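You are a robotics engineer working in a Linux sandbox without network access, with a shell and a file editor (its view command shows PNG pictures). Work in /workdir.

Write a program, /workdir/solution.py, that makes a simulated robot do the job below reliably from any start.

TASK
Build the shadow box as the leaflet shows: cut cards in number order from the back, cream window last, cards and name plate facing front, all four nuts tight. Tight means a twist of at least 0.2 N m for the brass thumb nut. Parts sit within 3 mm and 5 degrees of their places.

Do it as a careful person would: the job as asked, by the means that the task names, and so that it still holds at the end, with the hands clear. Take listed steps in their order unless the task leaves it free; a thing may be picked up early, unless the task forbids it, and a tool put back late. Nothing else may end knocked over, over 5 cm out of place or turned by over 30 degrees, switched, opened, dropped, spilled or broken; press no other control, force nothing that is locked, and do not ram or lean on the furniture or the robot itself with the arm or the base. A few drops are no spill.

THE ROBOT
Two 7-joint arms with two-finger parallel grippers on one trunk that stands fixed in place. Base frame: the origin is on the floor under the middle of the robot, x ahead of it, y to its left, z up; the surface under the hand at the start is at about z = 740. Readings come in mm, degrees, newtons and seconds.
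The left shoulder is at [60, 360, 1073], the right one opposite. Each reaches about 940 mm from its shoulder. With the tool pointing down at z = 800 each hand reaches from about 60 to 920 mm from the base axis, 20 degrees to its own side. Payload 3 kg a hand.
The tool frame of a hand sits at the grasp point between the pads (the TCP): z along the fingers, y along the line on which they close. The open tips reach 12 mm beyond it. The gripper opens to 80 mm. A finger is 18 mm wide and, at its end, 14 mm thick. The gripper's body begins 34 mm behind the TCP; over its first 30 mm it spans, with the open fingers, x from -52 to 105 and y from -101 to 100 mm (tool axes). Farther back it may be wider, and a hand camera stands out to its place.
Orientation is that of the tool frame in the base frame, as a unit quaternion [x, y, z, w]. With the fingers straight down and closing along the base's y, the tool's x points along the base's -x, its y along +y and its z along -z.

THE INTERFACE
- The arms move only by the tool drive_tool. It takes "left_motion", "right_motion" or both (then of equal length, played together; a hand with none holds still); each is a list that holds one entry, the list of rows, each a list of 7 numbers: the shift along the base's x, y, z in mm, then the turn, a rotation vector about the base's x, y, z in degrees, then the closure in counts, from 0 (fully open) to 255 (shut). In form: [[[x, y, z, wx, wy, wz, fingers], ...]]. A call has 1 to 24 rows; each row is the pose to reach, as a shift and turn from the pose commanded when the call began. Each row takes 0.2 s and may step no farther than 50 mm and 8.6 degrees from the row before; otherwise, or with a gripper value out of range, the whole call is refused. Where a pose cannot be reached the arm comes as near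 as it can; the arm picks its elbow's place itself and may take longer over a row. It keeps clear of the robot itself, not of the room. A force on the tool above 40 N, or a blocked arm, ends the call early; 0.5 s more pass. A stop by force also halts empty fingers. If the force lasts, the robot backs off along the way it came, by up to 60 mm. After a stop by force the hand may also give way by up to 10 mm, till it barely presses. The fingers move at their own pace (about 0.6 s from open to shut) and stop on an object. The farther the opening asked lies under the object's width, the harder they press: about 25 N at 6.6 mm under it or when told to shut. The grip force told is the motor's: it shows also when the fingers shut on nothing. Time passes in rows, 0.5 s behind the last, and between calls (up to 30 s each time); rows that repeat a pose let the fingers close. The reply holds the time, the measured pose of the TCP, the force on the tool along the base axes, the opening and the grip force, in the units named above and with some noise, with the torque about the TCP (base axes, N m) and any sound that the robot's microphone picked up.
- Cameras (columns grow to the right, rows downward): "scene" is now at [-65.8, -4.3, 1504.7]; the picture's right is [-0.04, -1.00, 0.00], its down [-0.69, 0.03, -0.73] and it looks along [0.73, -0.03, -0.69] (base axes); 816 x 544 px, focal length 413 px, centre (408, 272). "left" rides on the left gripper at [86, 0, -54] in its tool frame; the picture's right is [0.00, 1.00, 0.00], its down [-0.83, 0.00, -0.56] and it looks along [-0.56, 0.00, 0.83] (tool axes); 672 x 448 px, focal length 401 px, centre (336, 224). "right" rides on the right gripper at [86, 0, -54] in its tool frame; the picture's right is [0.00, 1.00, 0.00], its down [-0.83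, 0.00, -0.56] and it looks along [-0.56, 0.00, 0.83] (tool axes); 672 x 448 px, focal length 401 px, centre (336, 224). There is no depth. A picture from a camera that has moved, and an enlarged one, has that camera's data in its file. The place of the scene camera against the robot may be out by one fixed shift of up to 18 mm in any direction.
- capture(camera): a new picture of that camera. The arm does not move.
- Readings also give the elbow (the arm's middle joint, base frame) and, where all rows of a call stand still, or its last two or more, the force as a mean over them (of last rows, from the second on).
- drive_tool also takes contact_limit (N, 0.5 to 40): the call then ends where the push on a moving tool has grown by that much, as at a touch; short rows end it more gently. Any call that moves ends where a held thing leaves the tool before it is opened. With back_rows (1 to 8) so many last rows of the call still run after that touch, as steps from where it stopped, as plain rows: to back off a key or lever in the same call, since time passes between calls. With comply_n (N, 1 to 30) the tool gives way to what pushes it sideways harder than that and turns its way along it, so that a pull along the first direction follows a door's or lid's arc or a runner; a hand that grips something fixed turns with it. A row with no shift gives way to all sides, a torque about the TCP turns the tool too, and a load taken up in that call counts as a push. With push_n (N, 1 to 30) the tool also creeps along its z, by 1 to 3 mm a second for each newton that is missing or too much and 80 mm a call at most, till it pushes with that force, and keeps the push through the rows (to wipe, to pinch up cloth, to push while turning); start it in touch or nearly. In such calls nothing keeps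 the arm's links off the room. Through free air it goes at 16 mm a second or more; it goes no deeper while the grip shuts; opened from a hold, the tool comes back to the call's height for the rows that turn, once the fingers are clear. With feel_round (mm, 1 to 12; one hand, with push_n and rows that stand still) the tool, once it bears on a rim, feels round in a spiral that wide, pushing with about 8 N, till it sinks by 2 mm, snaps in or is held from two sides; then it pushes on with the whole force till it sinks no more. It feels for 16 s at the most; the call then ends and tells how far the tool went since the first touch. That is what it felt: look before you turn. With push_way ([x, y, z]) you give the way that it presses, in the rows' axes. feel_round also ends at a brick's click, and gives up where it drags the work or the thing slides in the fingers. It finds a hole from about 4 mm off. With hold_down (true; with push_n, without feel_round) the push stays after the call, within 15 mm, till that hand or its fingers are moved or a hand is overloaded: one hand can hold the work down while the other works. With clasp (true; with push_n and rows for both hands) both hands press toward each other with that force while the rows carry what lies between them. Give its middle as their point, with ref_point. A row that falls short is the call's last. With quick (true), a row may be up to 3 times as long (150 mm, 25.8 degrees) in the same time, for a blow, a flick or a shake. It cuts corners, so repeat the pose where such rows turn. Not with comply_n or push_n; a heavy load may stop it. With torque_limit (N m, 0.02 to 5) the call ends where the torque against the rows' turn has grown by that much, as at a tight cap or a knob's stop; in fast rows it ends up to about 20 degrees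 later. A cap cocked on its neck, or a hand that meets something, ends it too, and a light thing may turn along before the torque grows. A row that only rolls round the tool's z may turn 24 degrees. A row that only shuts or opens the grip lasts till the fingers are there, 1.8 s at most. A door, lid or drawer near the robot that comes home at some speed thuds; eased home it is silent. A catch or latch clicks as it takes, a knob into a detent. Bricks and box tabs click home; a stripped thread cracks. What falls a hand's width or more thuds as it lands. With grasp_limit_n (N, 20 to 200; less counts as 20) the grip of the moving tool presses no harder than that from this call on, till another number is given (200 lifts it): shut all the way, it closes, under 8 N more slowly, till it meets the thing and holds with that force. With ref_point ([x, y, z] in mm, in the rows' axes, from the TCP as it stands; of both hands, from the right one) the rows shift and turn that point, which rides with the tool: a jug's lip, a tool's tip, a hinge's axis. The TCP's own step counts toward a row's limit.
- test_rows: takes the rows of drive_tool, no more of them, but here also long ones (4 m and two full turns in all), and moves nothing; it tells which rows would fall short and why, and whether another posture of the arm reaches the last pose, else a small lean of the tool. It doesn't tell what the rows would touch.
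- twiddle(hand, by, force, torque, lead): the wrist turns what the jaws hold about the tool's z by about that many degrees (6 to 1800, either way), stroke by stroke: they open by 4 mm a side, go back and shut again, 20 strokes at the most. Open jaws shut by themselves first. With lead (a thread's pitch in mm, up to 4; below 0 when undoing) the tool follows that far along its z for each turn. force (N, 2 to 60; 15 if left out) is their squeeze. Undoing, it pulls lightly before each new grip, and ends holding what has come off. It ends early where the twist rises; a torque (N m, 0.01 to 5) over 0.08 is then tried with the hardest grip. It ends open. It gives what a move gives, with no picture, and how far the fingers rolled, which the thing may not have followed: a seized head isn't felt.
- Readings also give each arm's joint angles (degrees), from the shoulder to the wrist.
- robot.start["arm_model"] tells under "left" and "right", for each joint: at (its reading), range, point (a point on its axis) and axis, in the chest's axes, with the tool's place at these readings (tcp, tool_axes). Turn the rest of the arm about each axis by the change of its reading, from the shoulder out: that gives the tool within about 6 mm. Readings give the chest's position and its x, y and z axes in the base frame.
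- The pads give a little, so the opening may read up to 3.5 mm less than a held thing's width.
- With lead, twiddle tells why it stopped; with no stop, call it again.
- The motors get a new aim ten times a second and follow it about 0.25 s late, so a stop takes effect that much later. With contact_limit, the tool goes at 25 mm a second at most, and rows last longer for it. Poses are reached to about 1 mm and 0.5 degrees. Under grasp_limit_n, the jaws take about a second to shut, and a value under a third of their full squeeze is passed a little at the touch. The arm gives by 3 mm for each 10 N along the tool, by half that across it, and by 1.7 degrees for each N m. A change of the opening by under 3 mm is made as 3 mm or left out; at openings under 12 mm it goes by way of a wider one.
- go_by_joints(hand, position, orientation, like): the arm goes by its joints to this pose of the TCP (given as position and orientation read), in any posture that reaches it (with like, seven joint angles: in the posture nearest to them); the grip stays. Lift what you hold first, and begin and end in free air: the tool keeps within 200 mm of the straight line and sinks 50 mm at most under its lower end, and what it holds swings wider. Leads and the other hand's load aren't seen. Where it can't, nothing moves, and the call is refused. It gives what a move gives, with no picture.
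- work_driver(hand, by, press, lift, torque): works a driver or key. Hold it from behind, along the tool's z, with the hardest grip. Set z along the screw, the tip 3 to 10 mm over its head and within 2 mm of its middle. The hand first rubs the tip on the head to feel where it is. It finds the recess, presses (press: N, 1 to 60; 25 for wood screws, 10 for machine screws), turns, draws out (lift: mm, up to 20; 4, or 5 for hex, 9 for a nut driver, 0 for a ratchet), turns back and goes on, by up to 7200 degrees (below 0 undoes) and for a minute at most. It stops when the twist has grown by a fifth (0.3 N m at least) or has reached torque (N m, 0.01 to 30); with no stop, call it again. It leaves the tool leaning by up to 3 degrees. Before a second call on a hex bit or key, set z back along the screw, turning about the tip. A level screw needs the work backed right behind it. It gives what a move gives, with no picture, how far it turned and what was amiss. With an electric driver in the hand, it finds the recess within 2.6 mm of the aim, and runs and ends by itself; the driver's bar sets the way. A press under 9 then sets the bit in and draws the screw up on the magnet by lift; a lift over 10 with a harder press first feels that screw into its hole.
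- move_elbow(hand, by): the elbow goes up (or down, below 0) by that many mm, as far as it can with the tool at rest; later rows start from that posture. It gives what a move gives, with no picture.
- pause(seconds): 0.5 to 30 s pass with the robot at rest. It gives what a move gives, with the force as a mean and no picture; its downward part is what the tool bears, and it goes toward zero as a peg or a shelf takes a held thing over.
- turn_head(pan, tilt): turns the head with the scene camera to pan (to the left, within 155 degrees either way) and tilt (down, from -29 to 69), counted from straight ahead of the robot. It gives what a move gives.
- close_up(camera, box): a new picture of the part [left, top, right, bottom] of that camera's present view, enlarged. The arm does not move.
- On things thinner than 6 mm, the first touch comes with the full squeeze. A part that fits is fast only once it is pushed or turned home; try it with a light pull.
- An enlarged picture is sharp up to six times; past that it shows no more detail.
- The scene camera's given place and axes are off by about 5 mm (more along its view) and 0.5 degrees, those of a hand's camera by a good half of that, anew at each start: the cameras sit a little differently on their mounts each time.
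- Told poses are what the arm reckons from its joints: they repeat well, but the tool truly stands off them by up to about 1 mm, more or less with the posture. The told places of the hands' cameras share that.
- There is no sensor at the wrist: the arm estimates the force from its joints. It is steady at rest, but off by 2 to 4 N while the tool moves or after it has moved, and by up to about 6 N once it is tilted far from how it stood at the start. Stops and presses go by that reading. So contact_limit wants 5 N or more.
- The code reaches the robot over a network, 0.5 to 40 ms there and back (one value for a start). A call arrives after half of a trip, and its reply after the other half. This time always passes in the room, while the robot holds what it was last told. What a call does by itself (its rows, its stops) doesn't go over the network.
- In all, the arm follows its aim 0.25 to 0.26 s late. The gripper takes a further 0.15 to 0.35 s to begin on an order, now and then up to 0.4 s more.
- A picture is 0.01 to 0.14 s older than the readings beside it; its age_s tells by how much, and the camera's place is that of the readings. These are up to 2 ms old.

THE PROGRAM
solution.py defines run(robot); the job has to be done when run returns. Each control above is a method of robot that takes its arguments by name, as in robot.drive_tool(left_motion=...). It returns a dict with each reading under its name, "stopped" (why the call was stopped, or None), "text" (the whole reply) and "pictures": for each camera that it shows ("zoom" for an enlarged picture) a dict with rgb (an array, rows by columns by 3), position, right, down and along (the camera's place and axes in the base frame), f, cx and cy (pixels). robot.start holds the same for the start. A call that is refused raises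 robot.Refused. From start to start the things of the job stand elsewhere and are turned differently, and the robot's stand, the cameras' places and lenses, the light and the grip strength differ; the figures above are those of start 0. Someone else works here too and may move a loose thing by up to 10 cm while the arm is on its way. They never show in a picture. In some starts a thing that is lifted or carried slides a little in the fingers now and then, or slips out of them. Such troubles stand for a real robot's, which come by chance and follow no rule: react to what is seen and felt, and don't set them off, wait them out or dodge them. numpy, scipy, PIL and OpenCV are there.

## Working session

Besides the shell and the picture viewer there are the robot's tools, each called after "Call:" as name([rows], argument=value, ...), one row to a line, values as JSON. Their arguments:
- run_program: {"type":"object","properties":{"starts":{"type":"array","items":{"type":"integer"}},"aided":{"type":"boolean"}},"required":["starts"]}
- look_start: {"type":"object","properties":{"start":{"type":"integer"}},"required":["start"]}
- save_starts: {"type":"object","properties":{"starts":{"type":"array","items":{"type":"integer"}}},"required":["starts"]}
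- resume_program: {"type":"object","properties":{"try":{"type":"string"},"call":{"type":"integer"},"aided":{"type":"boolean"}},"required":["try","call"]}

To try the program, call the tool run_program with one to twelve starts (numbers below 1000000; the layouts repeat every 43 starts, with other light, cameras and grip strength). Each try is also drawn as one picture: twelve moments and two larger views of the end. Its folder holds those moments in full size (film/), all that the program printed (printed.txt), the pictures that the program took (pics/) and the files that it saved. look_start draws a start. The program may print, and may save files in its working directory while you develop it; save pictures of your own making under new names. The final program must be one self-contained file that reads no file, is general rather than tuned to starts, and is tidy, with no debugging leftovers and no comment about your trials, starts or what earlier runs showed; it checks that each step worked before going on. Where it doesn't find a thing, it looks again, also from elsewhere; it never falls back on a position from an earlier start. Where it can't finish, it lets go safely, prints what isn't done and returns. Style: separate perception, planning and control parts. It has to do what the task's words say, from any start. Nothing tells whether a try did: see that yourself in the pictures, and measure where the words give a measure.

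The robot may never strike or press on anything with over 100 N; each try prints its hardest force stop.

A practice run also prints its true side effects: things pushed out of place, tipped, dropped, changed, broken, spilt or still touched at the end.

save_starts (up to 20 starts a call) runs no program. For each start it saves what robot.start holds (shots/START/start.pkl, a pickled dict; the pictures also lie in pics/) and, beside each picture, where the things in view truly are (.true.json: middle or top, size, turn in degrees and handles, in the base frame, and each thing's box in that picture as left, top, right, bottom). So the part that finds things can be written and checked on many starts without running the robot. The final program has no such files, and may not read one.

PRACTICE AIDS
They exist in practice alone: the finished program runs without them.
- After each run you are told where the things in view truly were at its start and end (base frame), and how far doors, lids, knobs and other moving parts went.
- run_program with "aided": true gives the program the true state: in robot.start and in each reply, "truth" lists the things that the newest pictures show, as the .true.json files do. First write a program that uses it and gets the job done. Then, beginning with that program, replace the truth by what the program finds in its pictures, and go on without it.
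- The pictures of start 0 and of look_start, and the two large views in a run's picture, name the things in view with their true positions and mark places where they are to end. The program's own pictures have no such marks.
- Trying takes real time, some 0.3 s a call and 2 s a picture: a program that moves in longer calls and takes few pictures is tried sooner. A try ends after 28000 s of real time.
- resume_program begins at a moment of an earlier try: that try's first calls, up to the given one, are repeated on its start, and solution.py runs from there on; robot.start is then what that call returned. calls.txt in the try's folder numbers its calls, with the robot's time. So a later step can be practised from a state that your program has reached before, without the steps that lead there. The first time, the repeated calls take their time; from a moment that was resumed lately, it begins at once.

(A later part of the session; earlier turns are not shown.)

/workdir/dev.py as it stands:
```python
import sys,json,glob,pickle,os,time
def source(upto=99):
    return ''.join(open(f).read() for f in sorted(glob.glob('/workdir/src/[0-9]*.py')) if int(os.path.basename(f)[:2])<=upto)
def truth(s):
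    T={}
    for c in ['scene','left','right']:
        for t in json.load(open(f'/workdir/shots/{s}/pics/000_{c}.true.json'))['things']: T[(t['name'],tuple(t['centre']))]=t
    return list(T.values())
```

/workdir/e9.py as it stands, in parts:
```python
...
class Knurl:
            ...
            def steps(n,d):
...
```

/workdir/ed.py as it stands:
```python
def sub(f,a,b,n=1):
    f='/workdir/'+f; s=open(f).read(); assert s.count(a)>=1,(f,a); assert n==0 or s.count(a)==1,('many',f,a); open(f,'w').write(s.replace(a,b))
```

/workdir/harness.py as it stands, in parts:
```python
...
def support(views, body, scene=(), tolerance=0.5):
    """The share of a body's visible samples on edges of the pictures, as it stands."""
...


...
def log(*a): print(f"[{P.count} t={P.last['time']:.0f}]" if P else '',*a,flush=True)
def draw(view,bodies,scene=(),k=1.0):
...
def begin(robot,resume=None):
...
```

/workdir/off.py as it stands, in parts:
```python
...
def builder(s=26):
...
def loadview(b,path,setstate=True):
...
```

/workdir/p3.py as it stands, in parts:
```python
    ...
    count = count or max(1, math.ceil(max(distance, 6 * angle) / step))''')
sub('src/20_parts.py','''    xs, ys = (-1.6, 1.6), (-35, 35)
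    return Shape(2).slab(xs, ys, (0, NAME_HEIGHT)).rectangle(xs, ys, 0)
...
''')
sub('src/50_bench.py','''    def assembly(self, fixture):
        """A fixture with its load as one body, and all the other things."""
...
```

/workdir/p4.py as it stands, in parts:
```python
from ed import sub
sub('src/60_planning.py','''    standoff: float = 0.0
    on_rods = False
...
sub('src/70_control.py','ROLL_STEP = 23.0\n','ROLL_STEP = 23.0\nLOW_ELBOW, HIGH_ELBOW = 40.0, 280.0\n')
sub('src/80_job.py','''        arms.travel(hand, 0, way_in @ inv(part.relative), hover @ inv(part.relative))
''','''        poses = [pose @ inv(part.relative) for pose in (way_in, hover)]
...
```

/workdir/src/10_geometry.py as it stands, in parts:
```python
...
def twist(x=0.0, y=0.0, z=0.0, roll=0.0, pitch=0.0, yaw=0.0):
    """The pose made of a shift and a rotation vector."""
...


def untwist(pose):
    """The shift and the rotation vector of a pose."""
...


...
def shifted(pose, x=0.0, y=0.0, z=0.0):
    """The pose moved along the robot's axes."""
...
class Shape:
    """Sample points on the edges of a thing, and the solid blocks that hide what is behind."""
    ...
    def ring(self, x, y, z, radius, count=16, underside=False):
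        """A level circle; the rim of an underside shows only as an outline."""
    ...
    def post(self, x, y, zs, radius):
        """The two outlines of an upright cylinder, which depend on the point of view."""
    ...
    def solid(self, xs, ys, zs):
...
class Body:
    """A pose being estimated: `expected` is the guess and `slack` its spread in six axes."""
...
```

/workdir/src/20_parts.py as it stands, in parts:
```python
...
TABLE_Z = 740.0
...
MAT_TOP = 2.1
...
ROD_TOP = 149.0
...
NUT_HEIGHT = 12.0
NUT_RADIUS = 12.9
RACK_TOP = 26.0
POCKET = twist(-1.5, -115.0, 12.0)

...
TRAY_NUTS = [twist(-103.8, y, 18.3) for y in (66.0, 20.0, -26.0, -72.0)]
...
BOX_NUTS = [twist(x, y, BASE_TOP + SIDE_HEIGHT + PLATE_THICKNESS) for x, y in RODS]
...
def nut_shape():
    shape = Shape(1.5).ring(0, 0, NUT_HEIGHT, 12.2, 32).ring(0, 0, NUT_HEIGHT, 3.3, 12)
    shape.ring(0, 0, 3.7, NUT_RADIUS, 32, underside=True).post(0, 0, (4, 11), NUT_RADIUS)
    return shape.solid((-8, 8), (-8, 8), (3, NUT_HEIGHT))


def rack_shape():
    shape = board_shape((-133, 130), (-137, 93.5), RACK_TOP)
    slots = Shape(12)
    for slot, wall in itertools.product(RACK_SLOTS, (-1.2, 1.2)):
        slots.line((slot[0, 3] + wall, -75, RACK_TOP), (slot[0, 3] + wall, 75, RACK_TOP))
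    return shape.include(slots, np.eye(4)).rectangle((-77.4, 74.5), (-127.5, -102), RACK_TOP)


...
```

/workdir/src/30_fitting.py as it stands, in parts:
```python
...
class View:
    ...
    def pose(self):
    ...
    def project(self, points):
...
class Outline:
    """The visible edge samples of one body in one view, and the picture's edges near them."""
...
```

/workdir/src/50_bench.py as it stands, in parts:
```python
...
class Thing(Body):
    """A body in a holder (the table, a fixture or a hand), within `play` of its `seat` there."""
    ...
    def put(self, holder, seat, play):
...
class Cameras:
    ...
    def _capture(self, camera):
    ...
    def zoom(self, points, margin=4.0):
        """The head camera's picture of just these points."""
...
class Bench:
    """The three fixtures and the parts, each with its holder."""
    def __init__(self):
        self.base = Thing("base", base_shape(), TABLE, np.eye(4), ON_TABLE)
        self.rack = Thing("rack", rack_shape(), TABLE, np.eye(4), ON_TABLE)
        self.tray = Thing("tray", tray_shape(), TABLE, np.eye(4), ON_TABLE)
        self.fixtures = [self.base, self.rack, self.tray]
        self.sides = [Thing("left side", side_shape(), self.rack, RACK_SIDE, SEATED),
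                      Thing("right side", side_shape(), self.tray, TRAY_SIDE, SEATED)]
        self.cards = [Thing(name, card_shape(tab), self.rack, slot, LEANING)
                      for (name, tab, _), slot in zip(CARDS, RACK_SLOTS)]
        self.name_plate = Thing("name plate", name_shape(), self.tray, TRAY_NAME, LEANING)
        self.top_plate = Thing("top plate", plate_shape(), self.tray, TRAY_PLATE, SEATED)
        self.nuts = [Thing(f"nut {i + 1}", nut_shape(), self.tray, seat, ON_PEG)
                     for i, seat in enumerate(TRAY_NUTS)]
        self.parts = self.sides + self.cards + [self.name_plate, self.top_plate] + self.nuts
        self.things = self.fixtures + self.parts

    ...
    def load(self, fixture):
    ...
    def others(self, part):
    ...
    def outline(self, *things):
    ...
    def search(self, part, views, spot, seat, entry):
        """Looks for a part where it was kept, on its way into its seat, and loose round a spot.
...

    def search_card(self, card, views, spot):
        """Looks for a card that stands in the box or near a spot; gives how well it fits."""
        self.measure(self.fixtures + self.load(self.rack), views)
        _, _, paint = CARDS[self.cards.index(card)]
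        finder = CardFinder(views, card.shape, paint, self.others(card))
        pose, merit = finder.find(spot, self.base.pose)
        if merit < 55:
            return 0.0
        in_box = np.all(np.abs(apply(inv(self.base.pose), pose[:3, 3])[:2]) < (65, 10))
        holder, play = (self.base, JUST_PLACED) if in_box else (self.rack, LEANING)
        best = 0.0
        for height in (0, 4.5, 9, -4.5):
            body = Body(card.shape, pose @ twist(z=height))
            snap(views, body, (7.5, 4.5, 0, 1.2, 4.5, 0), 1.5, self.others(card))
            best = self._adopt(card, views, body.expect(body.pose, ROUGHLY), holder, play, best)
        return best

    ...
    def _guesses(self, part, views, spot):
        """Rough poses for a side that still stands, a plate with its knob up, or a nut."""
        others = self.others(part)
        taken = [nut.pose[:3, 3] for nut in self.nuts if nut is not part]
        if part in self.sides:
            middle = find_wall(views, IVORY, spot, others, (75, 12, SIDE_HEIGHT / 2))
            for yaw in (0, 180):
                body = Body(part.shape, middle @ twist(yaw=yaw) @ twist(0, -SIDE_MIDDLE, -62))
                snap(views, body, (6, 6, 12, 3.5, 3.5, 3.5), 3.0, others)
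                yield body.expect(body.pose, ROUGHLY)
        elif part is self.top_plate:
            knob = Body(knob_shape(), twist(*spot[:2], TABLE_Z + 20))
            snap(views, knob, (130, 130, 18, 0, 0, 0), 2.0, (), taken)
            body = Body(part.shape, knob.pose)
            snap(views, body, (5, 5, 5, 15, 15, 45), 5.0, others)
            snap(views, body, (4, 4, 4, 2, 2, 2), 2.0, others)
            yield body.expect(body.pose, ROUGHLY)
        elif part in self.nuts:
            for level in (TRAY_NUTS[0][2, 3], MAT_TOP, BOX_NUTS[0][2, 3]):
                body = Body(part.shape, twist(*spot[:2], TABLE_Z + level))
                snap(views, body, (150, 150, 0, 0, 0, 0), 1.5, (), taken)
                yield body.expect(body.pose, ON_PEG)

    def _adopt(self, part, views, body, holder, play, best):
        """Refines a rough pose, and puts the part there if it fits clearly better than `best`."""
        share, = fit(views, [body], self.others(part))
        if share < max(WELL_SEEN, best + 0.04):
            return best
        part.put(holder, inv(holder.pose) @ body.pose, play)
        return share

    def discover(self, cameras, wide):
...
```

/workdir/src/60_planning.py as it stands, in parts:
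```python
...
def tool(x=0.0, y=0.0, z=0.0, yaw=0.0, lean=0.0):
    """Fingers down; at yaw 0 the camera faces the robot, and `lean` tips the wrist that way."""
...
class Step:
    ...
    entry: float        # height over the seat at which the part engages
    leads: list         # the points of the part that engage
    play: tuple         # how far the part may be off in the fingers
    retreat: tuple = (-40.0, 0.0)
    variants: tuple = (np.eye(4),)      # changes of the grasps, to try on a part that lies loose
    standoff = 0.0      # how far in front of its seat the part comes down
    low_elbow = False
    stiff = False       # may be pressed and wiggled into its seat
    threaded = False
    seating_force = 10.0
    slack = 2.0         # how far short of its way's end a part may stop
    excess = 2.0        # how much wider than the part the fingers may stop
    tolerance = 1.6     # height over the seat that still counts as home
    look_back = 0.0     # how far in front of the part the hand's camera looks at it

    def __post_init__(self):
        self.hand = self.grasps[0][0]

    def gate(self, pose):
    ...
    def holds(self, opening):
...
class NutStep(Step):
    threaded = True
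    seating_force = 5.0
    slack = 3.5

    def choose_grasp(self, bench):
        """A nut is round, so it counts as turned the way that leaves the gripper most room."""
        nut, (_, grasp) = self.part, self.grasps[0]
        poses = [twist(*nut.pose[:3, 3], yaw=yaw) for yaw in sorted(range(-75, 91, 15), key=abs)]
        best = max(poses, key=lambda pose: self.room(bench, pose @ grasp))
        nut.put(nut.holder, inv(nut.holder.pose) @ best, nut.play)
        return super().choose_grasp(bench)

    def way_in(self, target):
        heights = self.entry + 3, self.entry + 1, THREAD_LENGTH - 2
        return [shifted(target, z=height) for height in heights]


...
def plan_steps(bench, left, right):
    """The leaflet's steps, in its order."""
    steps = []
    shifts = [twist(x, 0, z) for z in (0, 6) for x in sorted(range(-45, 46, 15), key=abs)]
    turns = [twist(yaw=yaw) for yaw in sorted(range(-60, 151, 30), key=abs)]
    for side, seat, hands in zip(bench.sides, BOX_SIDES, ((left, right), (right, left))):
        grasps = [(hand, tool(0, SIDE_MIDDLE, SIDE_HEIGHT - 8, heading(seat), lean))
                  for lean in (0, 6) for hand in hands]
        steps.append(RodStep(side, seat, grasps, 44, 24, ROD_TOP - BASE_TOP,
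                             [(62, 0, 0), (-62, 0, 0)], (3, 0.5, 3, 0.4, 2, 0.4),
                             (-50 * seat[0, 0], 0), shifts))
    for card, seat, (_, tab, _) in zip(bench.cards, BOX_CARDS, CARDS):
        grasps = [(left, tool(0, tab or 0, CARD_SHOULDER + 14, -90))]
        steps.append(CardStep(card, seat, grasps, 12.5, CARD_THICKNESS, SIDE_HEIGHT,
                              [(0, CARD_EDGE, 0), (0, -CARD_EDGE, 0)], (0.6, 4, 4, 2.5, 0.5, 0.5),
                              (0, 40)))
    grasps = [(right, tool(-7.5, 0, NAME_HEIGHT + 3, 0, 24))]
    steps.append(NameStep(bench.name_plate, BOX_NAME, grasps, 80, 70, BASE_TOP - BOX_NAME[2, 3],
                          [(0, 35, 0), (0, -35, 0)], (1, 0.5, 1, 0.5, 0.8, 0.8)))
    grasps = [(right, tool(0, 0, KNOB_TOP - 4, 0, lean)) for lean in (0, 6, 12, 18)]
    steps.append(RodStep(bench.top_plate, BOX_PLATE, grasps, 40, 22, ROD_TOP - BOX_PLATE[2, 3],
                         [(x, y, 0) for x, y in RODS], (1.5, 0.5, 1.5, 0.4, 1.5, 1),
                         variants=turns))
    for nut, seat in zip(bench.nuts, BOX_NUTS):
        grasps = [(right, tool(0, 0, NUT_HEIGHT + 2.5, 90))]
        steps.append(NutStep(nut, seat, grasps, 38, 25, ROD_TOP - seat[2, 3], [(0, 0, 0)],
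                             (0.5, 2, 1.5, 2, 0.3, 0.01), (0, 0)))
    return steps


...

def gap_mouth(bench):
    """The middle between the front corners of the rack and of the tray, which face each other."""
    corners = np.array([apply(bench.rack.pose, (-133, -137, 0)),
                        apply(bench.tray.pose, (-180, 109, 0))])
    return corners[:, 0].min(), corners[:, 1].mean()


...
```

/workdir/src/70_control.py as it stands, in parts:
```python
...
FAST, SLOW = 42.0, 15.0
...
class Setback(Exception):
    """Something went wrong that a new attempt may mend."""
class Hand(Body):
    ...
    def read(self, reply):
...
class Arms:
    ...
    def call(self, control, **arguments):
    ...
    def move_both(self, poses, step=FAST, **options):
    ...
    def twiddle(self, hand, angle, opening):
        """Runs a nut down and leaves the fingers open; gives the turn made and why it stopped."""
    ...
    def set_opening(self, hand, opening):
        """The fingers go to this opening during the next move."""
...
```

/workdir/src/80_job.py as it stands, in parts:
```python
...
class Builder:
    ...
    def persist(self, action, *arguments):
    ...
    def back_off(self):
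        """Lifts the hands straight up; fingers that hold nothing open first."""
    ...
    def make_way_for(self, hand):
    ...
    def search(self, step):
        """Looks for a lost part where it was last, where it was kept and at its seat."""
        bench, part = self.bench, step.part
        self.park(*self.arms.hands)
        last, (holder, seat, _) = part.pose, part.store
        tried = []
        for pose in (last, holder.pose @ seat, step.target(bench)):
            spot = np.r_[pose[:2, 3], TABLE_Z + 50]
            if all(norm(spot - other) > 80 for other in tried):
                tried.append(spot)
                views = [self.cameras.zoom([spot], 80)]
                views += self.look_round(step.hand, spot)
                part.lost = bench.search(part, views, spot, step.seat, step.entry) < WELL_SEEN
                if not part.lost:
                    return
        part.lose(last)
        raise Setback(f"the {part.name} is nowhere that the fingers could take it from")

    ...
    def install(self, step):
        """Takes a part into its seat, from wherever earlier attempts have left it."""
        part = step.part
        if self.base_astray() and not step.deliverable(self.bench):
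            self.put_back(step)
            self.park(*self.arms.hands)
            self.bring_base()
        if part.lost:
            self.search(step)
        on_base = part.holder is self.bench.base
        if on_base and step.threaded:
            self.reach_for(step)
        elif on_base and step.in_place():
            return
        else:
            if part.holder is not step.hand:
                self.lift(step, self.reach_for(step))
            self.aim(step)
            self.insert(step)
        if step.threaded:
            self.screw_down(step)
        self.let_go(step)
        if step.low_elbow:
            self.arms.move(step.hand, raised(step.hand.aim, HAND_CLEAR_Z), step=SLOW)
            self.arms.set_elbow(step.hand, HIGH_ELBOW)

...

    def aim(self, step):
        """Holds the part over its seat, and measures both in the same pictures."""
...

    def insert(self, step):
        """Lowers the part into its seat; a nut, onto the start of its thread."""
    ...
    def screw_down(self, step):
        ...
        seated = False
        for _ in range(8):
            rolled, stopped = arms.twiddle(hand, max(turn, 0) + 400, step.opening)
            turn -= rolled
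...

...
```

```bash
cd /workdir && awk -F'[][ ]' '/^\[/{n=$2} n>=420 && n<=484' runs/063_start342737/printed.txt | cut -c1-220; ls runs/063_start342737/o | sed -n 1,200p | awk -F_ '$1>=420 && $1<=470'; ls runs/063_start342737/pics | tail -60 | head -60
```

```text
[420 t=799] track base () ['0419_scene', '0420_right'] 0.79 [487.54 -89.18  -0.11] moved [ 0.57 -0.65 -0.05] 0.8s
[420 t=799] measure ['0419_scene', '0420_right'] sway [0.15 0.11 0.34] [ 0.51  0.03 -0.15]
       nut 1 0.97 [-0.22 -0.04  0.23 -0.18  0.03  0.  ]
       base 0.94 [-0.07  0.04  0.    0.    0.   -0.02]
       left side 0.91 [ 0.02 -0.05 -0.   -0.05  0.09  0.  ]
       right side 0.98 [-0.11  0.04  0.04  0.07  0.    0.01]
[420 t=799] MARK install15
[420 t=799] ===== install16 nut 2
[423 t=803] track tray () ['0422_scene', '0423_right'] 0.91 [ 713.76 -338.38    0.05] moved [ 0.16 -0.25 -0.03] 0.4s
[423 t=803] measure ['0422_scene', '0423_right'] sway [-0.05 -0.2  -0.58] [-0.31  0.14 -0.45]
       nut 2 0.88 [-0.16  0.3  -0.4  -0.04 -0.02 -0.  ]
       tray 0.93 [-0.01  0.07  0.    0.    0.    0.04]
[425 t=807] feel limit 8 left -0.1 force [ 0.6  0.2 -2. ] at [ 609.5 -318.6  772.6]
[428 t=810] grip [(25.1, 33.7)]
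[430 t=813] STOPPED drive_tool stopped in row 5 (right hand): the held thing left the tool; the commanded pose is now the measured one [380.3, 499.6, 1000.4] [608.9, -318.8, 925.4]
[430 t=813] drive_tool ['heard: thud', 'stopped in row 5 (right hand): the held thing left the tool; the commanded pose is now the measured one']
Trying again: stopped in row 5 (right hand): the held thing left the tool; the commanded pose is now the measured one.
[430 t=813] SETBACK stopped in row 5 (right hand): the held thing left the tool; the commanded pose is now the measured one
[446 t=837] measure ['0437_scene', '0439_right', '0441_right', '0443_right', '0445_right'] sway [-0.01  0.16 -0.27] [-0.24  0.35  0.27]
       nut 2 0.23 [-0.57  0.57  0.    0.    0.    0.01]
       base 0.9 [-0.23  0.35  0.    0.    0.    0.05]
       rack 0.86 [-1.65 -0.02  0.    0.    0.    0.17]
       tray 0.97 [-0.57  0.59  0.    0.    0.    0.01]
[446 t=837] _adopt nut 2 base [ 549.2  -176.34  883.93    1.47   -0.02   -0.12] support 0.33 best 0.23 -> 0.23
[446 t=837] _adopt nut 2 table [ 645.24 -313.27  755.65    0.      0.06   -0.  ] support 0.80 best 0.23 -> 0.80
[446 t=837] _adopt nut 2 table [ 616.42 -366.82  742.1     0.      0.      0.  ] support 0.00 best 0.80 -> 0.80
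[446 t=837] _adopt nut 2 table [ 715.48 -223.35  879.18    0.03    0.01   -0.  ] support 0.40 best 0.80 -> 0.80
[449 t=851] feel limit 8 left 0.5 force [ 0.2 -0.3 -2.4] at [ 645.6 -313.3  815.7]
[451 t=851] track tray () ['0450_scene', '0451_right'] 0.94 [ 713.65 -338.37    0.07] moved [ 0.47 -0.66 -0.03] 0.4s
[451 t=851] measure ['0450_scene', '0451_right'] sway [-0.08 -0.12 -0.73] [-0.4  -0.19  0.25]
       nut 2 0.8 [ 0.63 -0.09 -0.36  0.03 -0.04  0.  ]
       tray 0.96 [-0.07  0.22  0.    0.    0.    0.04]
[452 t=854] feel limit 8 left 0.2 force [ 0.7 -0.3 -0.3] at [ 645.7 -313.9  770. ]
[455 t=857] grip [(24.6, 34.0)]
[460 t=862] track base () ['0459_scene', '0460_right'] 0.75 [487.21 -89.55  -0.08] moved [-0.03 -0.77  0.01] 0.8s
[460 t=862] measure ['0459_scene', '0460_right'] sway [0.15 0.15 0.08] [0.33 0.1  0.17]
       nut 2 0.95 [-0.32  0.29 -0.65 -0.14  0.06 -0.  ]
       base 0.89 [-0.18  0.3   0.    0.    0.   -0.02]
       left side 0.92 [-0.21 -0.06  0.24 -0.17  0.08 -0.04]
       right side 0.97 [-0.48 -0.05 -0.44  0.02  0.06  0.03]
[462 t=865] feel limit 7 left 0.5 force [-2.8  1.  -3.2] at [ 549.9 -176.3  905.7]
[463 t=866] feel limit 5.0 left 0.0 force [-2.9  1.  -2.1] at [ 549.7 -176.3  898.2]
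[465 t=868] grip [(24.6, 34.0)]
[466 t=932] twiddle ['fingers rolled: 1070.0', 'strokes: 7']
[466 t=932] twiddle (np.float64(1893.8866500917675), 38) (1070.0, None) force [-1.  -0.9 -2.9] at [ 549.2 -176.1  896.9] roll 102.1
[468 t=993] twiddle ['fingers rolled: 824.0', 'strokes: 6']
[468 t=993] twiddle (np.float64(823.8866500917675), 38) (824.0, None) force [-0.9 -0.9 -2.1] at [ 548.1 -175.9  894.8] roll 28.6
[470 t=1023] twiddle ['fingers rolled: 400.0', 'strokes: 3']
[470 t=1023] twiddle (400, 38) (400.0, None) force [-0.4 -1.9 -1.6] at [ 548.6 -176.3  893.6] roll 67.5
[472 t=1061] twiddle ['fingers rolled: 400.0', 'strokes: 4']
[472 t=1061] twiddle (400, 38) (400.0, None) force [ 0.5 -1.  -2.8] at [ 548.4 -176.9  894. ] roll -68.9
[475 t=1063] track base (12, 5) ['0475_scene'] 0.87 [486.15 -88.93  -0.23] moved [ 0.61  0.81 -0.13] 0.7s
Trying again: the nut 2 does not get tight.
[475 t=1063] SETBACK the nut 2 does not get tight
[481 t=1067] track base () ['0480_scene', '0481_right'] 0.76 [486.99 -89.39  -0.2 ] moved [ 0.84 -0.46  0.03] 1.0s
[481 t=1067] measure ['0480_scene', '0481_right'] sway [-0.01  0.04  0.06] [-0.16  0.14  0.07]
       nut 2 0.81 [-0.4  -0.38 -6.98  0.22 -0.04  0.01]
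       base 0.87 [ 0.71  0.32  0.    0.    0.   -0.06]
[483 t=1071] feel limit 8 left 0.3 force [-1.3 -0.4  1.3] at [ 549.2 -176.3  891. ]
0420_right_m.jpg
0422_scene_m.jpg
0423_right_m.jpg
0437_scene_m.jpg
0439_right_m.jpg
0441_right_m.jpg
0443_right_m.jpg
0445_right_m.jpg
0450_scene_m.jpg
0451_right_m.jpg
0459_scene_m.jpg
0460_right_m.jpg
467_right.json
467_right.png
476_scene.json
476_scene.png
482_zoom.json
482_zoom.png
484_right.json
484_right.png
486_right.json
486_right.png
488_right.json
488_right.png
490_right.json
490_right.png
495_zoom.json
495_zoom.png
496_right.json
496_right.png
505_zoom.json
505_zoom.png
506_right.json
506_right.png
524_zoom.json
524_zoom.png
525_scene.json
525_scene.png
529_zoom.json
529_zoom.png
530_right.json
530_right.png
538_zoom.json
538_zoom.png
539_scene.json
539_scene.png
543_zoom.json
543_zoom.png
544_right.json
544_right.png
552_zoom.json
552_zoom.png
553_scene.json
553_scene.png
557_zoom.json
557_zoom.png
558_right.json
558_right.png
566_zoom.json
566_zoom.png
567_scene.json
567_scene.png
571_zoom.json
571_zoom.png
572_right.json
572_right.png
580_zoom.json
580_zoom.png
581_scene.json
581_scene.png
582_scene.json
582_scene.png
```

```bash
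cd /workdir && nproc && cat t_h7.py | head -40; cat build.py; python3 - <<'E'
import pickle
s=pickle.load(open('shots/0/start.pkl','rb'))
for h in ('left','right'): print(h,s['arm_model'][h]['range'])
E
```

```text
2
from off import *
import glob,time,sys,re
np.set_printoptions(precision=1,suppress=True)
def case(s,i,word,n=0):
    d=f'runs/048_start{s}'; L=open(d+'/printed.txt').read(); L=L[L.index(word):]
    tags=eval(re.findall(r"measure (\['\d+_scene', '\d+_\w+', '\d+_\w+', '\d+_\w+'\])",L)[n])
    b=builder(s%43); views=[loadview(b,f'{d}/v/{t}.pkl') for t in tags]; st=b.steps[i]; part=st.part; spot=part.pose[:3,3].copy()
    t0=time.time(); r=b.bench.search(part,views,spot,st.seat,st.entry); t1=time.time()
    g=st.choose_grasp(b.bench)
    print(s,i,round(r,2),getattr(part.holder,'name','table'),untwist(part.pose),g and (g[0].name,untwist(g[1]@inv(DOWN)),round(st.room(b.bench,st.centred(g[1])),1)),f'{t1-t0:.0f}s {time.time()-t1:.0f}s',flush=True)
if sys.argv[1]=='a':
    for s in (130,137,151): case(s,14,'fetch14')
    for s in (158,165): case(s,14,'install14')
    case(165,15,'install15',1); case(158,15,'install15',1); case(151,15,'fetch15')
else:
    for s in (130,137,144,151,158,165): case(s,0,'install0')
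    for s in (158,165): case(s,1,'install1')
"""python3 build.py [script]: writes solution.py; with a script, a development build."""
import sys
from dev import source
text=source()
if len(sys.argv)>1:
    text+='\n'+open('/workdir/harness.py').read()+'\n'+open(sys.argv[1]).read()
open('/workdir/solution.py','w').write(text)
compile(text,'solution.py','exec')
left [[-164.0, 164.0], [-99.0, 99.0], [-164.0, 164.0], [6.0, 174.0], [-164.0, 164.0], [-33.0, 179.0], [-209.0, 119.0]]
right [[-164.0, 164.0], [-99.0, 99.0], [-164.0, 164.0], [6.0, 174.0], [-164.0, 164.0], [-33.0, 179.0], [-209.0, 119.0]]
```

```bash
cd /workdir && cat off.py; grep -l "nut . table" runs/*/printed.txt | head -20; grep -h "_adopt nut . table" runs/*/printed.txt | awk '$NF>0.6' | cut -c1-160 | awk '!s[$1 $2]++' | head -40
```

```text
"""offline helpers: load a saved view with its state"""
import pickle,cv2,numpy as np
from dev import source
exec(source()); exec(open('/workdir/harness.py').read())
class Fake:
    Refused=Exception
    start=pickle.load(open('/workdir/shots/26/start.pkl','rb'))
def builder(s=26):
    f=Fake(); f.start=pickle.load(open(f'/workdir/shots/{s}/start.pkl','rb')); return Builder(f)
def loadview(b,path,setstate=True):
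    d=pickle.load(open(path,'rb'))
    if setstate: restore(b,d['state'])
    pic=dict(d['picture']); pic['rgb']=cv2.imdecode(pic['rgb'],1)
    v=View(pic,b.cameras.mounts[d['camera']],(0.4,0.4,0.4,0.04,0.04,0.04),d['blocks']); v.tag=path.split('/')[-1][:-4]
    if d['camera']!='scene':
        h=getattr(b.arms,d['camera']); v.hand=h
        v.told[:3,3]+=d['state']['hands'][h.name][2][:3,3]-(v.told@inv(b.cameras.on_hand.setdefault(h,inv(d['state']['hands'][h.name][2])@v.told)))[:3,3]
    return v
runs/048_start130/printed.txt
runs/048_start151/printed.txt
runs/048_start158/printed.txt
runs/048_start165/printed.txt
runs/049_start130/printed.txt
runs/049_start151/printed.txt
runs/049_start158/printed.txt
runs/049_start165/printed.txt
runs/051_start130/printed.txt
runs/052_start0/printed.txt
runs/052_start130/printed.txt
runs/053_start130/printed.txt
runs/063_start253175/printed.txt
runs/063_start342737/printed.txt
[29 t=51] _adopt nut 1 table [ 602.35 -294.94  758.13    0.07    0.12   -0.  ] support 0.82 best 0.29 -> 0.82
[218 t=394] _adopt nut 1 table [684.01 -12.92 738.23  -0.01   0.06  -0.  ] support 0.79 best 0.19 -> 0.79
[222 t=365] _adopt nut 1 table [ 654.46 -104.27  738.     -0.03    0.02   -0.  ] support 0.72 best 0.16 -> 0.72
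[209 t=342] _adopt nut 1 table [ 659.94 -222.66  758.25   -0.      0.08   -0.  ] support 0.90 best 0.90 -> 0.90
[235 t=380] _adopt nut 1 table [651.   -96.26 738.39   0.01   0.02  -0.  ] support 0.67 best 0.35 -> 0.67
[221 t=408] _adopt nut 1 table [ 603.75 -295.86  758.37    0.03   -0.03   -0.  ] support 0.88 best 0.31 -> 0.88
[239 t=394] _adopt nut 1 table [664.09 -90.58 740.8    0.01  -0.02  -0.  ] support 0.73 best 0.28 -> 0.71
[228 t=444] _adopt nut 1 table [703.97 -49.77 740.51   0.04  -0.04  -0.  ] support 0.82 best 0.20 -> 0.82
[235 t=419] _adopt nut 1 table [638.66 -60.97 738.31   0.     0.03  -0.  ] support 0.76 best 0.30 -> 0.76
[145 t=229] _adopt nut 1 table [ 658.45 -172.25  758.11   -0.      0.08   -0.  ] support 0.91 best 0.91 -> 0.91
[29 t=52] _adopt nut 1 table [ 602.28 -295.    758.17    0.06    0.13   -0.  ] support 0.83 best 0.34 -> 0.83
[29 t=53] _adopt nut 1 table [ 660.05 -243.74  758.55    0.03    0.11   -0.  ] support 0.89 best 0.24 -> 0.90
[446 t=837] _adopt nut 2 table [ 645.24 -313.27  755.65    0.      0.06   -0.  ] support 0.80 best 0.23 -> 0.80
```

```bash
cd /workdir && cp -r src src_old6 && cat > ed1.py <<'E'
from ed import sub
sub('src/20_parts.py','''def rack_shape():''','''def upturned_nut_shape():
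    """A nut that lies on its face, with its hub up."""
    shape = Shape(1.5).ring(0, 0, NUT_HEIGHT, 6.5, 24).ring(0, 0, NUT_HEIGHT, 3.3, 12)
    shape.ring(0, 0, 8.3, 12.2, 32).post(0, 0, (1, 8), NUT_RADIUS)
    return shape.ring(0, 0, 0, NUT_RADIUS, 32, underside=True).solid((-8, 8), (-8, 8), (0, 8))


NUT, UPTURNED_NUT = nut_shape(), upturned_nut_shape()


def rack_shape():''')
sub('src/50_bench.py','''Thing(f"nut {i + 1}", nut_shape(), self.tray''','''Thing(f"nut {i + 1}", NUT, self.tray''')
sub('src/50_bench.py','''            for level in (TRAY_NUTS[0][2, 3], MAT_TOP, BOX_NUTS[0][2, 3]):
                body = Body(part.shape, twist(*spot[:2], TABLE_Z + level))
''','''            levels = TRAY_NUTS[0][2, 3], MAT_TOP, BOX_NUTS[0][2, 3]
            for shape, level in itertools.product((NUT, UPTURNED_NUT), levels):
                body = Body(shape, twist(*spot[:2], TABLE_Z + level))
''')
sub('src/50_bench.py','''        part.put(holder, inv(holder.pose) @ body.pose, play)
        return share
''','''        part.shape = body.shape
        part.put(holder, inv(holder.pose) @ body.pose, play)
        return share
''')
E
python3 ed1.py && cat > t_n1.py <<'E'
from off import *
import glob,time,sys,re
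np.set_printoptions(precision=1,suppress=True)
_a=Bench._adopt
def adopt(s,part,views,body,*a):
    r=_a(s,part,views,body,*a); sh=support(views,body,s.others(part))
    if sh>0.5:
        print('    ','UP' if body.shape is UPTURNED_NUT else 'ok',untwist(body.pose)[:3],round(sh,2))
        if DRAW:
            ims=[]
            for v in views[1:]:
                im=draw(v,[body],s.others(part),4); p=(v.project(body.pose[:3,3]+(0,0,6))*4).astype(int)
                if 120<p[0]<im.shape[1]-120 and 120<p[1]<im.shape[0]-120: ims.append(im[p[1]-120:p[1]+120,p[0]-120:p[0]+120])
            if ims: DRAW.append(np.hstack((ims*4)[:4]))
    return r
Bench._adopt=adopt
DRAW=[np.zeros((1,960,3),np.uint8)]
for d in sys.argv[1:]:
    L=open(f'runs/{d}/printed.txt').read()
    m=re.findall(r"measure (\['\d+_scene'(?:, '\d+_right'){3,4}\]).*\n +nut (\d)",L)
    tags,n=m[0]; tags=eval(tags)
    b=builder(0); views=[loadview(b,f'runs/{d}/v/{t}.pkl') for t in tags]; st=b.steps[14+int(n)]; part=st.part; spot=part.pose[:3,3].copy()
    t0=time.time(); r=b.bench.search(part,views,spot,st.seat,st.entry)
    print(d,round(r,2),getattr(part.holder,'name','table'),untwist(part.pose)[:3],'UPTURNED' if part.shape is UPTURNED_NUT else 'normal',f'{time.time()-t0:.0f}s',flush=True)
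cv2.imwrite('/tmp/n1.png',np.vstack(DRAW))
E
python3 t_n1.py 063_start342737 049_start158 049_start165
```

```text
     ok [ 645.2 -313.3  755.7] 0.8
     UP [ 645.3 -313.3  758.7] 0.82
063_start342737 0.8 table [ 645.2 -313.3  755.7] normal 8s
     ok [704.  -49.8 740.5] 0.82
     UP [704.3 -49.7 743.8] 0.54
     UP [744.7 -64.5 878.8] 0.53
049_start158 0.82 table [704.  -49.8 740.5] normal 6s
     ok [638.7 -61.  738.3] 0.76
     ok [763.2  11.3 879.5] 0.56
     UP [638.8 -61.  740.5] 0.85
     UP [770.3   9.8 879.1] 0.55
049_start165 0.85 table [638.8 -61.  740.5] UPTURNED 6s
```

View /tmp/n1.png

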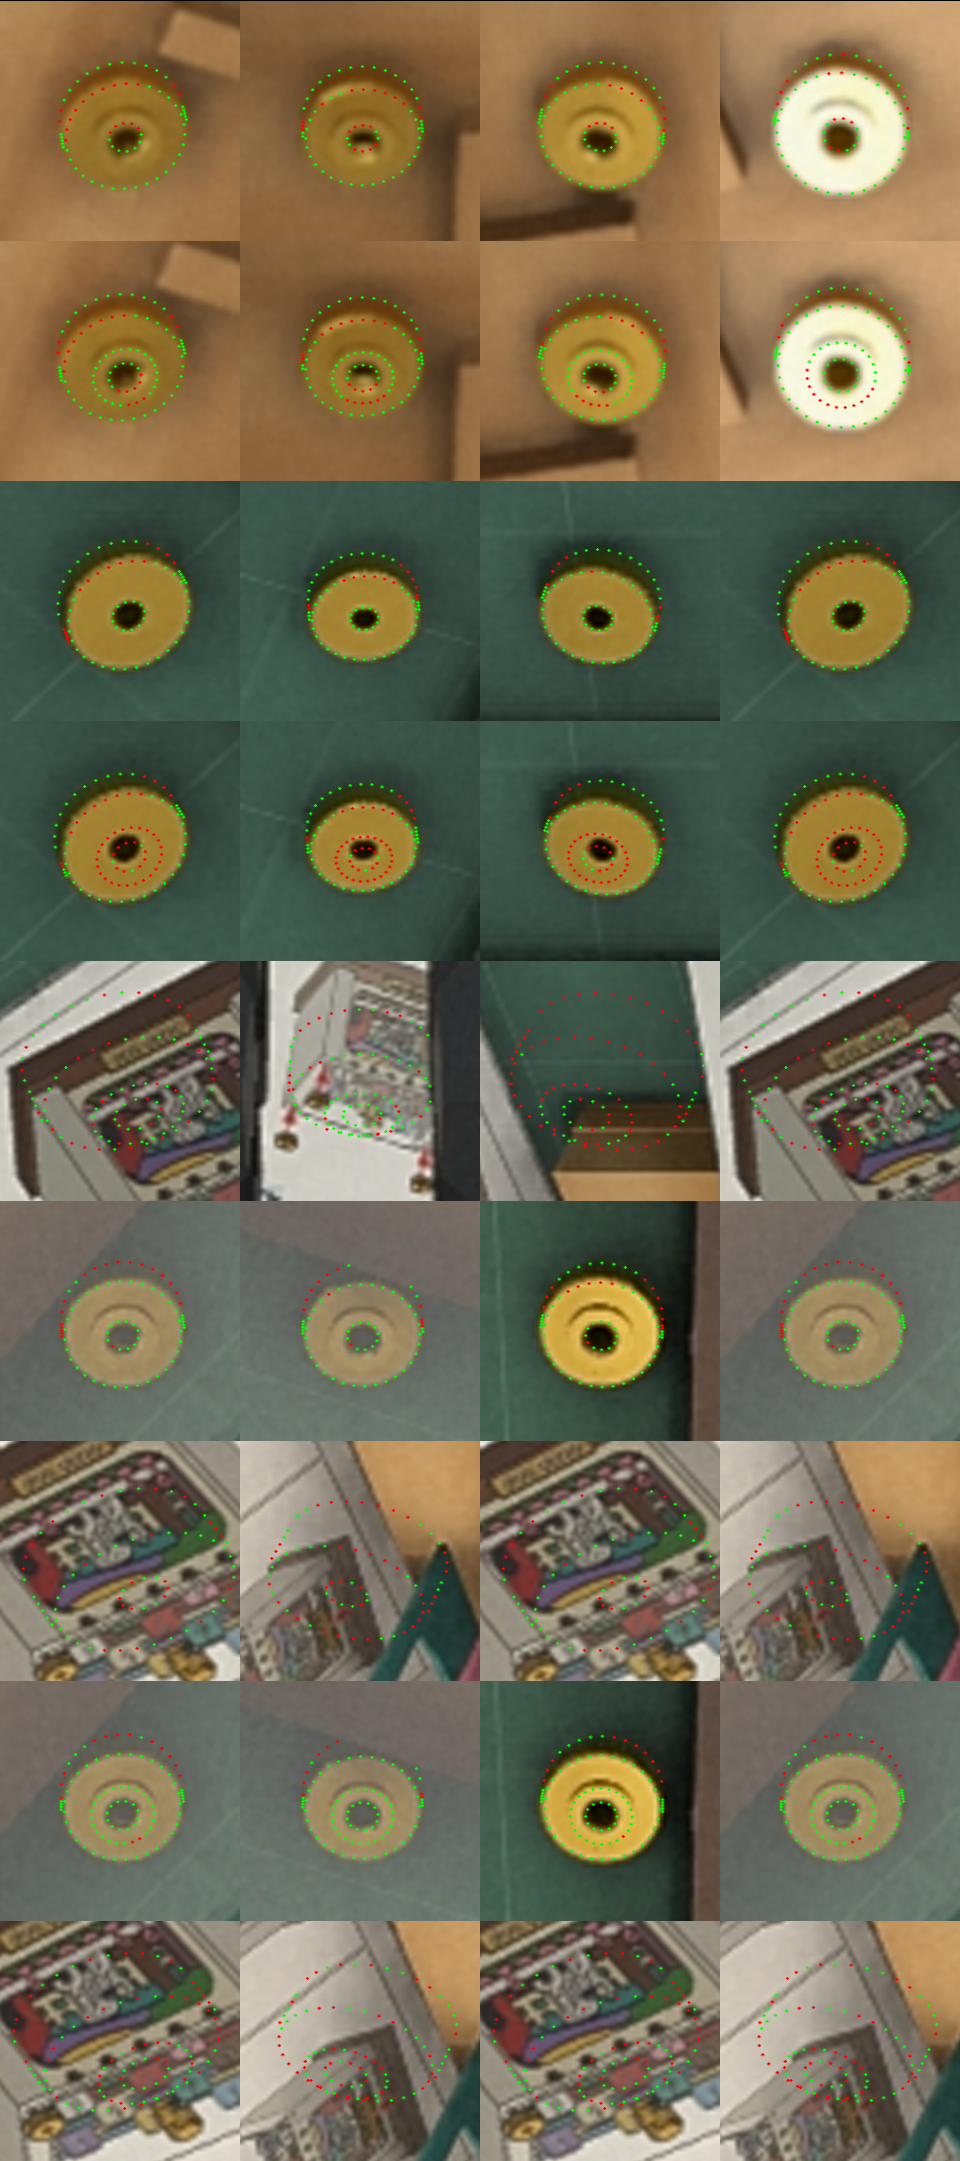

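```bash
cd /workdir && cp src_old6/*.py src/ && cat > ed1.py <<'E'
from ed import sub
sub('src/20_parts.py','''NUT_RADIUS = 12.9
''','''NUT_RADIUS = 12.9
HUB_HEIGHT, HUB_RADIUS = 3.7, 6.5
''')
sub('src/20_parts.py','''shape.ring(0, 0, 3.7, NUT_RADIUS,''','''shape.ring(0, 0, HUB_HEIGHT, NUT_RADIUS,''')
sub('src/50_bench.py','''    def search_card(self''','''    def shows_hub(self, nut, views):
        """Whether a nut lies upside down, so that its plain face is not what shows."""
        hub = Body(Shape().ring(0, 0, NUT_HEIGHT, HUB_RADIUS, 32, underside=True), nut.pose)
        edges = [Outline(view, hub, self.others(nut)).search(1.2).found for view in views]
        return np.concatenate(edges).mean() > 0.5

    def search_card(self''')
E
python3 ed1.py && cat > t_n1.py <<'E'
from off import *
import glob,time,sys,re
np.set_printoptions(precision=2,suppress=True)
for d in sys.argv[1:]:
    L=open(f'runs/{d}/printed.txt').read()
    m=re.findall(r"measure (\['\d+_scene'(?:, '\d+_right'){3,4}\]).*\n +nut (\d)",L)
    if not m: continue
    tags,n=m[0]; tags=eval(tags)
    b=builder(0); views=[loadview(b,f'runs/{d}/v/{t}.pkl') for t in tags]; st=b.steps[14+int(n)]; nut=part=st.part; spot=part.pose[:3,3].copy()
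    t0=time.time(); r=b.bench.search(part,views,spot,st.seat,st.entry)
    hub = Body(Shape().ring(0, 0, NUT_HEIGHT, HUB_RADIUS, 32, underside=True), nut.pose)
    os_=[Outline(view, hub, b.bench.others(nut)).search(1.2) for view in views]
    print(d,round(r,2),getattr(part.holder,'name','table'),untwist(part.pose)[:3],[(int(o.found.sum()),len(o.found),round(o.scale,1)) for o in os_],flush=True)
E
python3 t_n1.py 063_start342737 049_start158 049_start165 048_start130 048_start151 048_start158 048_start165 049_start130 049_start151 051_start130 052_start0 052_start130 053_start130; grep -A14 "_adopt nut 1 table \[638" runs/049_start165/printed.txt | cut -c1-150
```

```text
063_start342737 0.8 table [ 645.24 -313.27  755.65] [(15, 15, np.float64(1.1)), (15, 15, np.float64(1.2)), (16, 16, np.float64(1.2)), (15, 15, np.float64(1.2)), (15, 16, np.float64(1.3))]
049_start158 0.82 table [703.97 -49.77 740.51] [(2, 16, np.float64(1.3)), (0, 16, np.float64(1.2)), (2, 16, np.float64(1.1)), (0, 16, np.float64(1.1))]
049_start165 0.76 table [638.66 -60.97 738.31] [(16, 16, np.float64(1.1)), (15, 15, np.float64(1.2)), (15, 15, np.float64(1.2)), (16, 16, np.float64(1.2))]
048_start151 0.79 table [684.01 -12.92 738.23] [(15, 15, np.float64(1.1)), (16, 16, np.float64(1.2)), (16, 16, np.float64(1.1)), (15, 15, np.float64(1.1))]
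048_start158 0.26 tray [ 659.86 -221.95  758.3 ] [(6, 16, np.float64(1.4)), (3, 5, np.float64(1.0)), (8, 15, np.float64(1.3)), (0, 0, 1.0)]
048_start165 0.9 tray [ 659.94 -222.66  758.33] [(0, 16, np.float64(1.1)), (0, 16, np.float64(1.3)), (0, 16, np.float64(1.3)), (8, 15, np.float64(1.3))]
049_start130 0.88 table [ 603.75 -295.86  758.37] [(0, 0, 1.0), (0, 0, 1.0), (4, 16, np.float64(1.3)), (6, 15, np.float64(1.3))]
049_start151 0.71 table [664.09 -90.58 740.8 ] [(0, 0, 1.0), (0, 16, np.float64(1.1)), (0, 15, np.float64(1.2)), (0, 16, np.float64(1.3))]
052_start0 0.91 tray [ 658.46 -172.26  758.25] [(5, 16, np.float64(1.4)), (1, 16, np.float64(1.3)), (0, 15, np.float64(1.3)), (4, 15, np.float64(1.3))]
[235 t=419] _adopt nut 1 table [638.66 -60.97 738.31   0.     0.03  -0.  ] support 0.76 best 0.30 -> 0.76
[235 t=419] _adopt nut 1 table [763.15  11.32 879.52   0.03   0.03  -0.  ] support 0.56 best 0.76 -> 0.76
Trying again: the fingers cannot get at the nut 1.
[235 t=419] SETBACK the fingers cannot get at the nut 1
[238 t=423] MARK fail15
[238 t=423] SETBACK the fingers cannot get at the nut 1
0 ok
1 ok
14 ok
15 FAILED the fingers cannot get at the nut 1
```

```bash
cd /workdir && cat > ed1.py <<'E'
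from ed import sub
sub('src/50_bench.py','''        """Whether a nut lies upside down, so that its plain face is not what shows."""''','''        """Whether a nut lies upside down, with its hub on top instead of its plain face."""''')
sub('src/50_bench.py','''np.concatenate(edges).mean() > 0.5''','''np.concatenate(edges).mean() > 0.7''')
sub('src/60_planning.py','''    threaded = False
''','''    threaded = False
    upturned = False
''')
sub('src/60_planning.py','''    slack = 3.5

    def choose_grasp''','''    slack = 3.5

    def stance(self, pose):
        """An upturned nut has no hub under it that leaves room for the fingertips."""
        return shifted(super().stance(pose), z=2.5 * self.upturned)

    def centred(self, grasp):
        return self.stance(self.part.pose) @ grasp

    def choose_grasp''')
sub('src/60_planning.py','''def gap_mouth(bench):''','''# Tip to tip and crosswise, the right hand gives a nut to the left, which turns it over.
GIVE = twist(450.0, -8.5, 1060.0, roll=90) @ tool(yaw=90)
TAKE = twist(450.0, 8.5, 1060.0, roll=-90) @ tool()
NUT_GRASP = tool(0, 0, NUT_HEIGHT + 2.5, 90)


def gap_mouth(bench):''')
sub('src/60_planning.py','''        grasps = [(right, tool(0, 0, NUT_HEIGHT + 2.5, 90))]
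        steps.append(NutStep(nut, seat, grasps, 38, 25, ROD_TOP - seat[2, 3], [(0, 0, 0)],
                             (0.5, 2, 1.5, 2, 0.3, 0.01), (0, 0)))''','''        steps.append(NutStep(nut, seat, [(right, NUT_GRASP)], 38, 25, ROD_TOP - seat[2, 3],
                             [(0, 0, 0)], (0.5, 2, 1.5, 2, 0.3, 0.01), (0, 0)))''')
sub('src/80_job.py','''                if not part.lost:
                    return
''','''                if not part.lost:
                    step.upturned = step.threaded and bench.shows_hub(part, views)
                    return
''')
sub('src/80_job.py','''            self.aim(step)
            self.insert(step)
''','''            if step.upturned:
                self.turn_over(step)
            self.aim(step)
            self.insert(step)
''')
sub('src/80_job.py','''    def aim(self, step):''','''    def turn_over(self, step):
        """Passes an upturned nut to the left hand, which so has it the right way up."""
        arms, giver, taker = self.arms, self.arms.right, self.arms.left
        apart = {giver: shifted(GIVE, y=-60), taker: shifted(TAKE, y=60)}
        arms.set_opening(taker, step.opening + 10)
        arms.move_both(apart)
        arms.move_both({giver: GIVE, taker: TAKE}, SLOW, contact_limit=10)
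        arms.grip({taker: 0})
        if step.holds(taker.opening):
            step.hand, step.upturned = taker, False
            step.part.put(taker, inv(twist(yaw=180) @ NUT_GRASP), step.play)
        arms.grip({taker if step.upturned else giver: step.opening + 10})
        arms.move_both(apart, SLOW)
        self.make_way_for(step.hand)
        if step.upturned:
            raise Setback(f"the left hand missed the {step.part.name}")

    def aim(self, step):''')
sub('src/80_job.py','''        for _ in range(8):
            rolled, stopped = arms.twiddle(hand, max(turn, 0) + 400, step.opening)''','''        for _ in range(8):
            rolled, stopped = arms.twiddle(hand, max(turn, 0) + 400, step.opening)''')
E
python3 ed1.py && python3 - <<'E'
import pickle
d=pickle.load(open('/workdir/runs/063_start342737/v/0431_scene.pkl','rb'))
pickle.dump(d['state'],open('/workdir/runs/063_start342737/mark_slip.pkl','wb'))
print(d['state']['count'],d['state']['things']['nut 2'][0],d['state']['hands'])
E
cat > e15.py <<'E'
def run(robot):
    b=begin(robot,'063_start342737/mark_slip.pkl')
    b.arms.call('pause',seconds=0.5)
    _g=Arms.grip
    def grip(s,o):
        _g(s,o)
        if s.left.pose[2,2]>-0.5:
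            log('handover',[(h.opening,h.force,h.joints,h.pose[:3,3]) for h in s.hands]); b.cameras.zoom([GIVE[:3,3]],30); b.cameras._capture('scene')
    Arms.grip=grip
    try:
        b.back_off()
        b.persist(b.install,b.steps[16])
        log('done'); b.cameras.zoom(b.bench.outline(b.bench.base,*b.bench.load(b.bench.base)))
    except Exception: traceback.print_exc(file=sys.stdout)
ATTEMPTS=3
E
python3 build.py e15.py
```

```text
431 right {'left': (array([[-9.99990000e-01, -3.99797601e-03, -2.00398798e-03,
         3.80100000e+02],
       [-4.00197599e-03,  9.99990000e-01,  1.99598802e-03,
         5.00100000e+02],
       [ 1.99598802e-03,  2.00398798e-03, -9.99996000e-01,
         1.00000000e+03],
       [ 0.00000000e+00,  0.00000000e+00,  0.00000000e+00,
         1.00000000e+00]]), 215, array([[-9.99990000e-01, -3.99797601e-03, -2.00398798e-03,
         3.80300000e+02],
       [-4.00197599e-03,  9.99990000e-01,  1.99598802e-03,
         4.99600000e+02],
       [ 1.99598802e-03,  2.00398798e-03, -9.99996000e-01,
         1.00040000e+03],
       [ 0.00000000e+00,  0.00000000e+00,  0.00000000e+00,
         1.00000000e+00]]), 12.1), 'right': (array([[ 2.82784553e-03, -9.99994999e-01,  1.41642351e-03,
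         6.08900000e+02],
       [-9.99994999e-01, -2.82984612e-03, -1.41242231e-03,
        -3.18800000e+02],
       [ 1.41642351e-03, -1.41242231e-03, -9.99997999e-01,
         9.25400000e+02],
       [ 0.00000000e+00,  0.00000000e+00,  0.00000000e+00,
         1.00000000e+00]]), 255, array([[ 2.82784553e-03, -9.99994999e-01,  1.41642351e-03,
         6.08900000e+02],
       [-9.99994999e-01, -2.82984612e-03, -1.41242231e-03,
        -3.18800000e+02],
       [ 1.41642351e-03, -1.41242231e-03, -9.99997999e-01,
         9.25400000e+02],
       [ 0.00000000e+00,  0.00000000e+00,  0.00000000e+00,
         1.00000000e+00]]), 0.0)}
```

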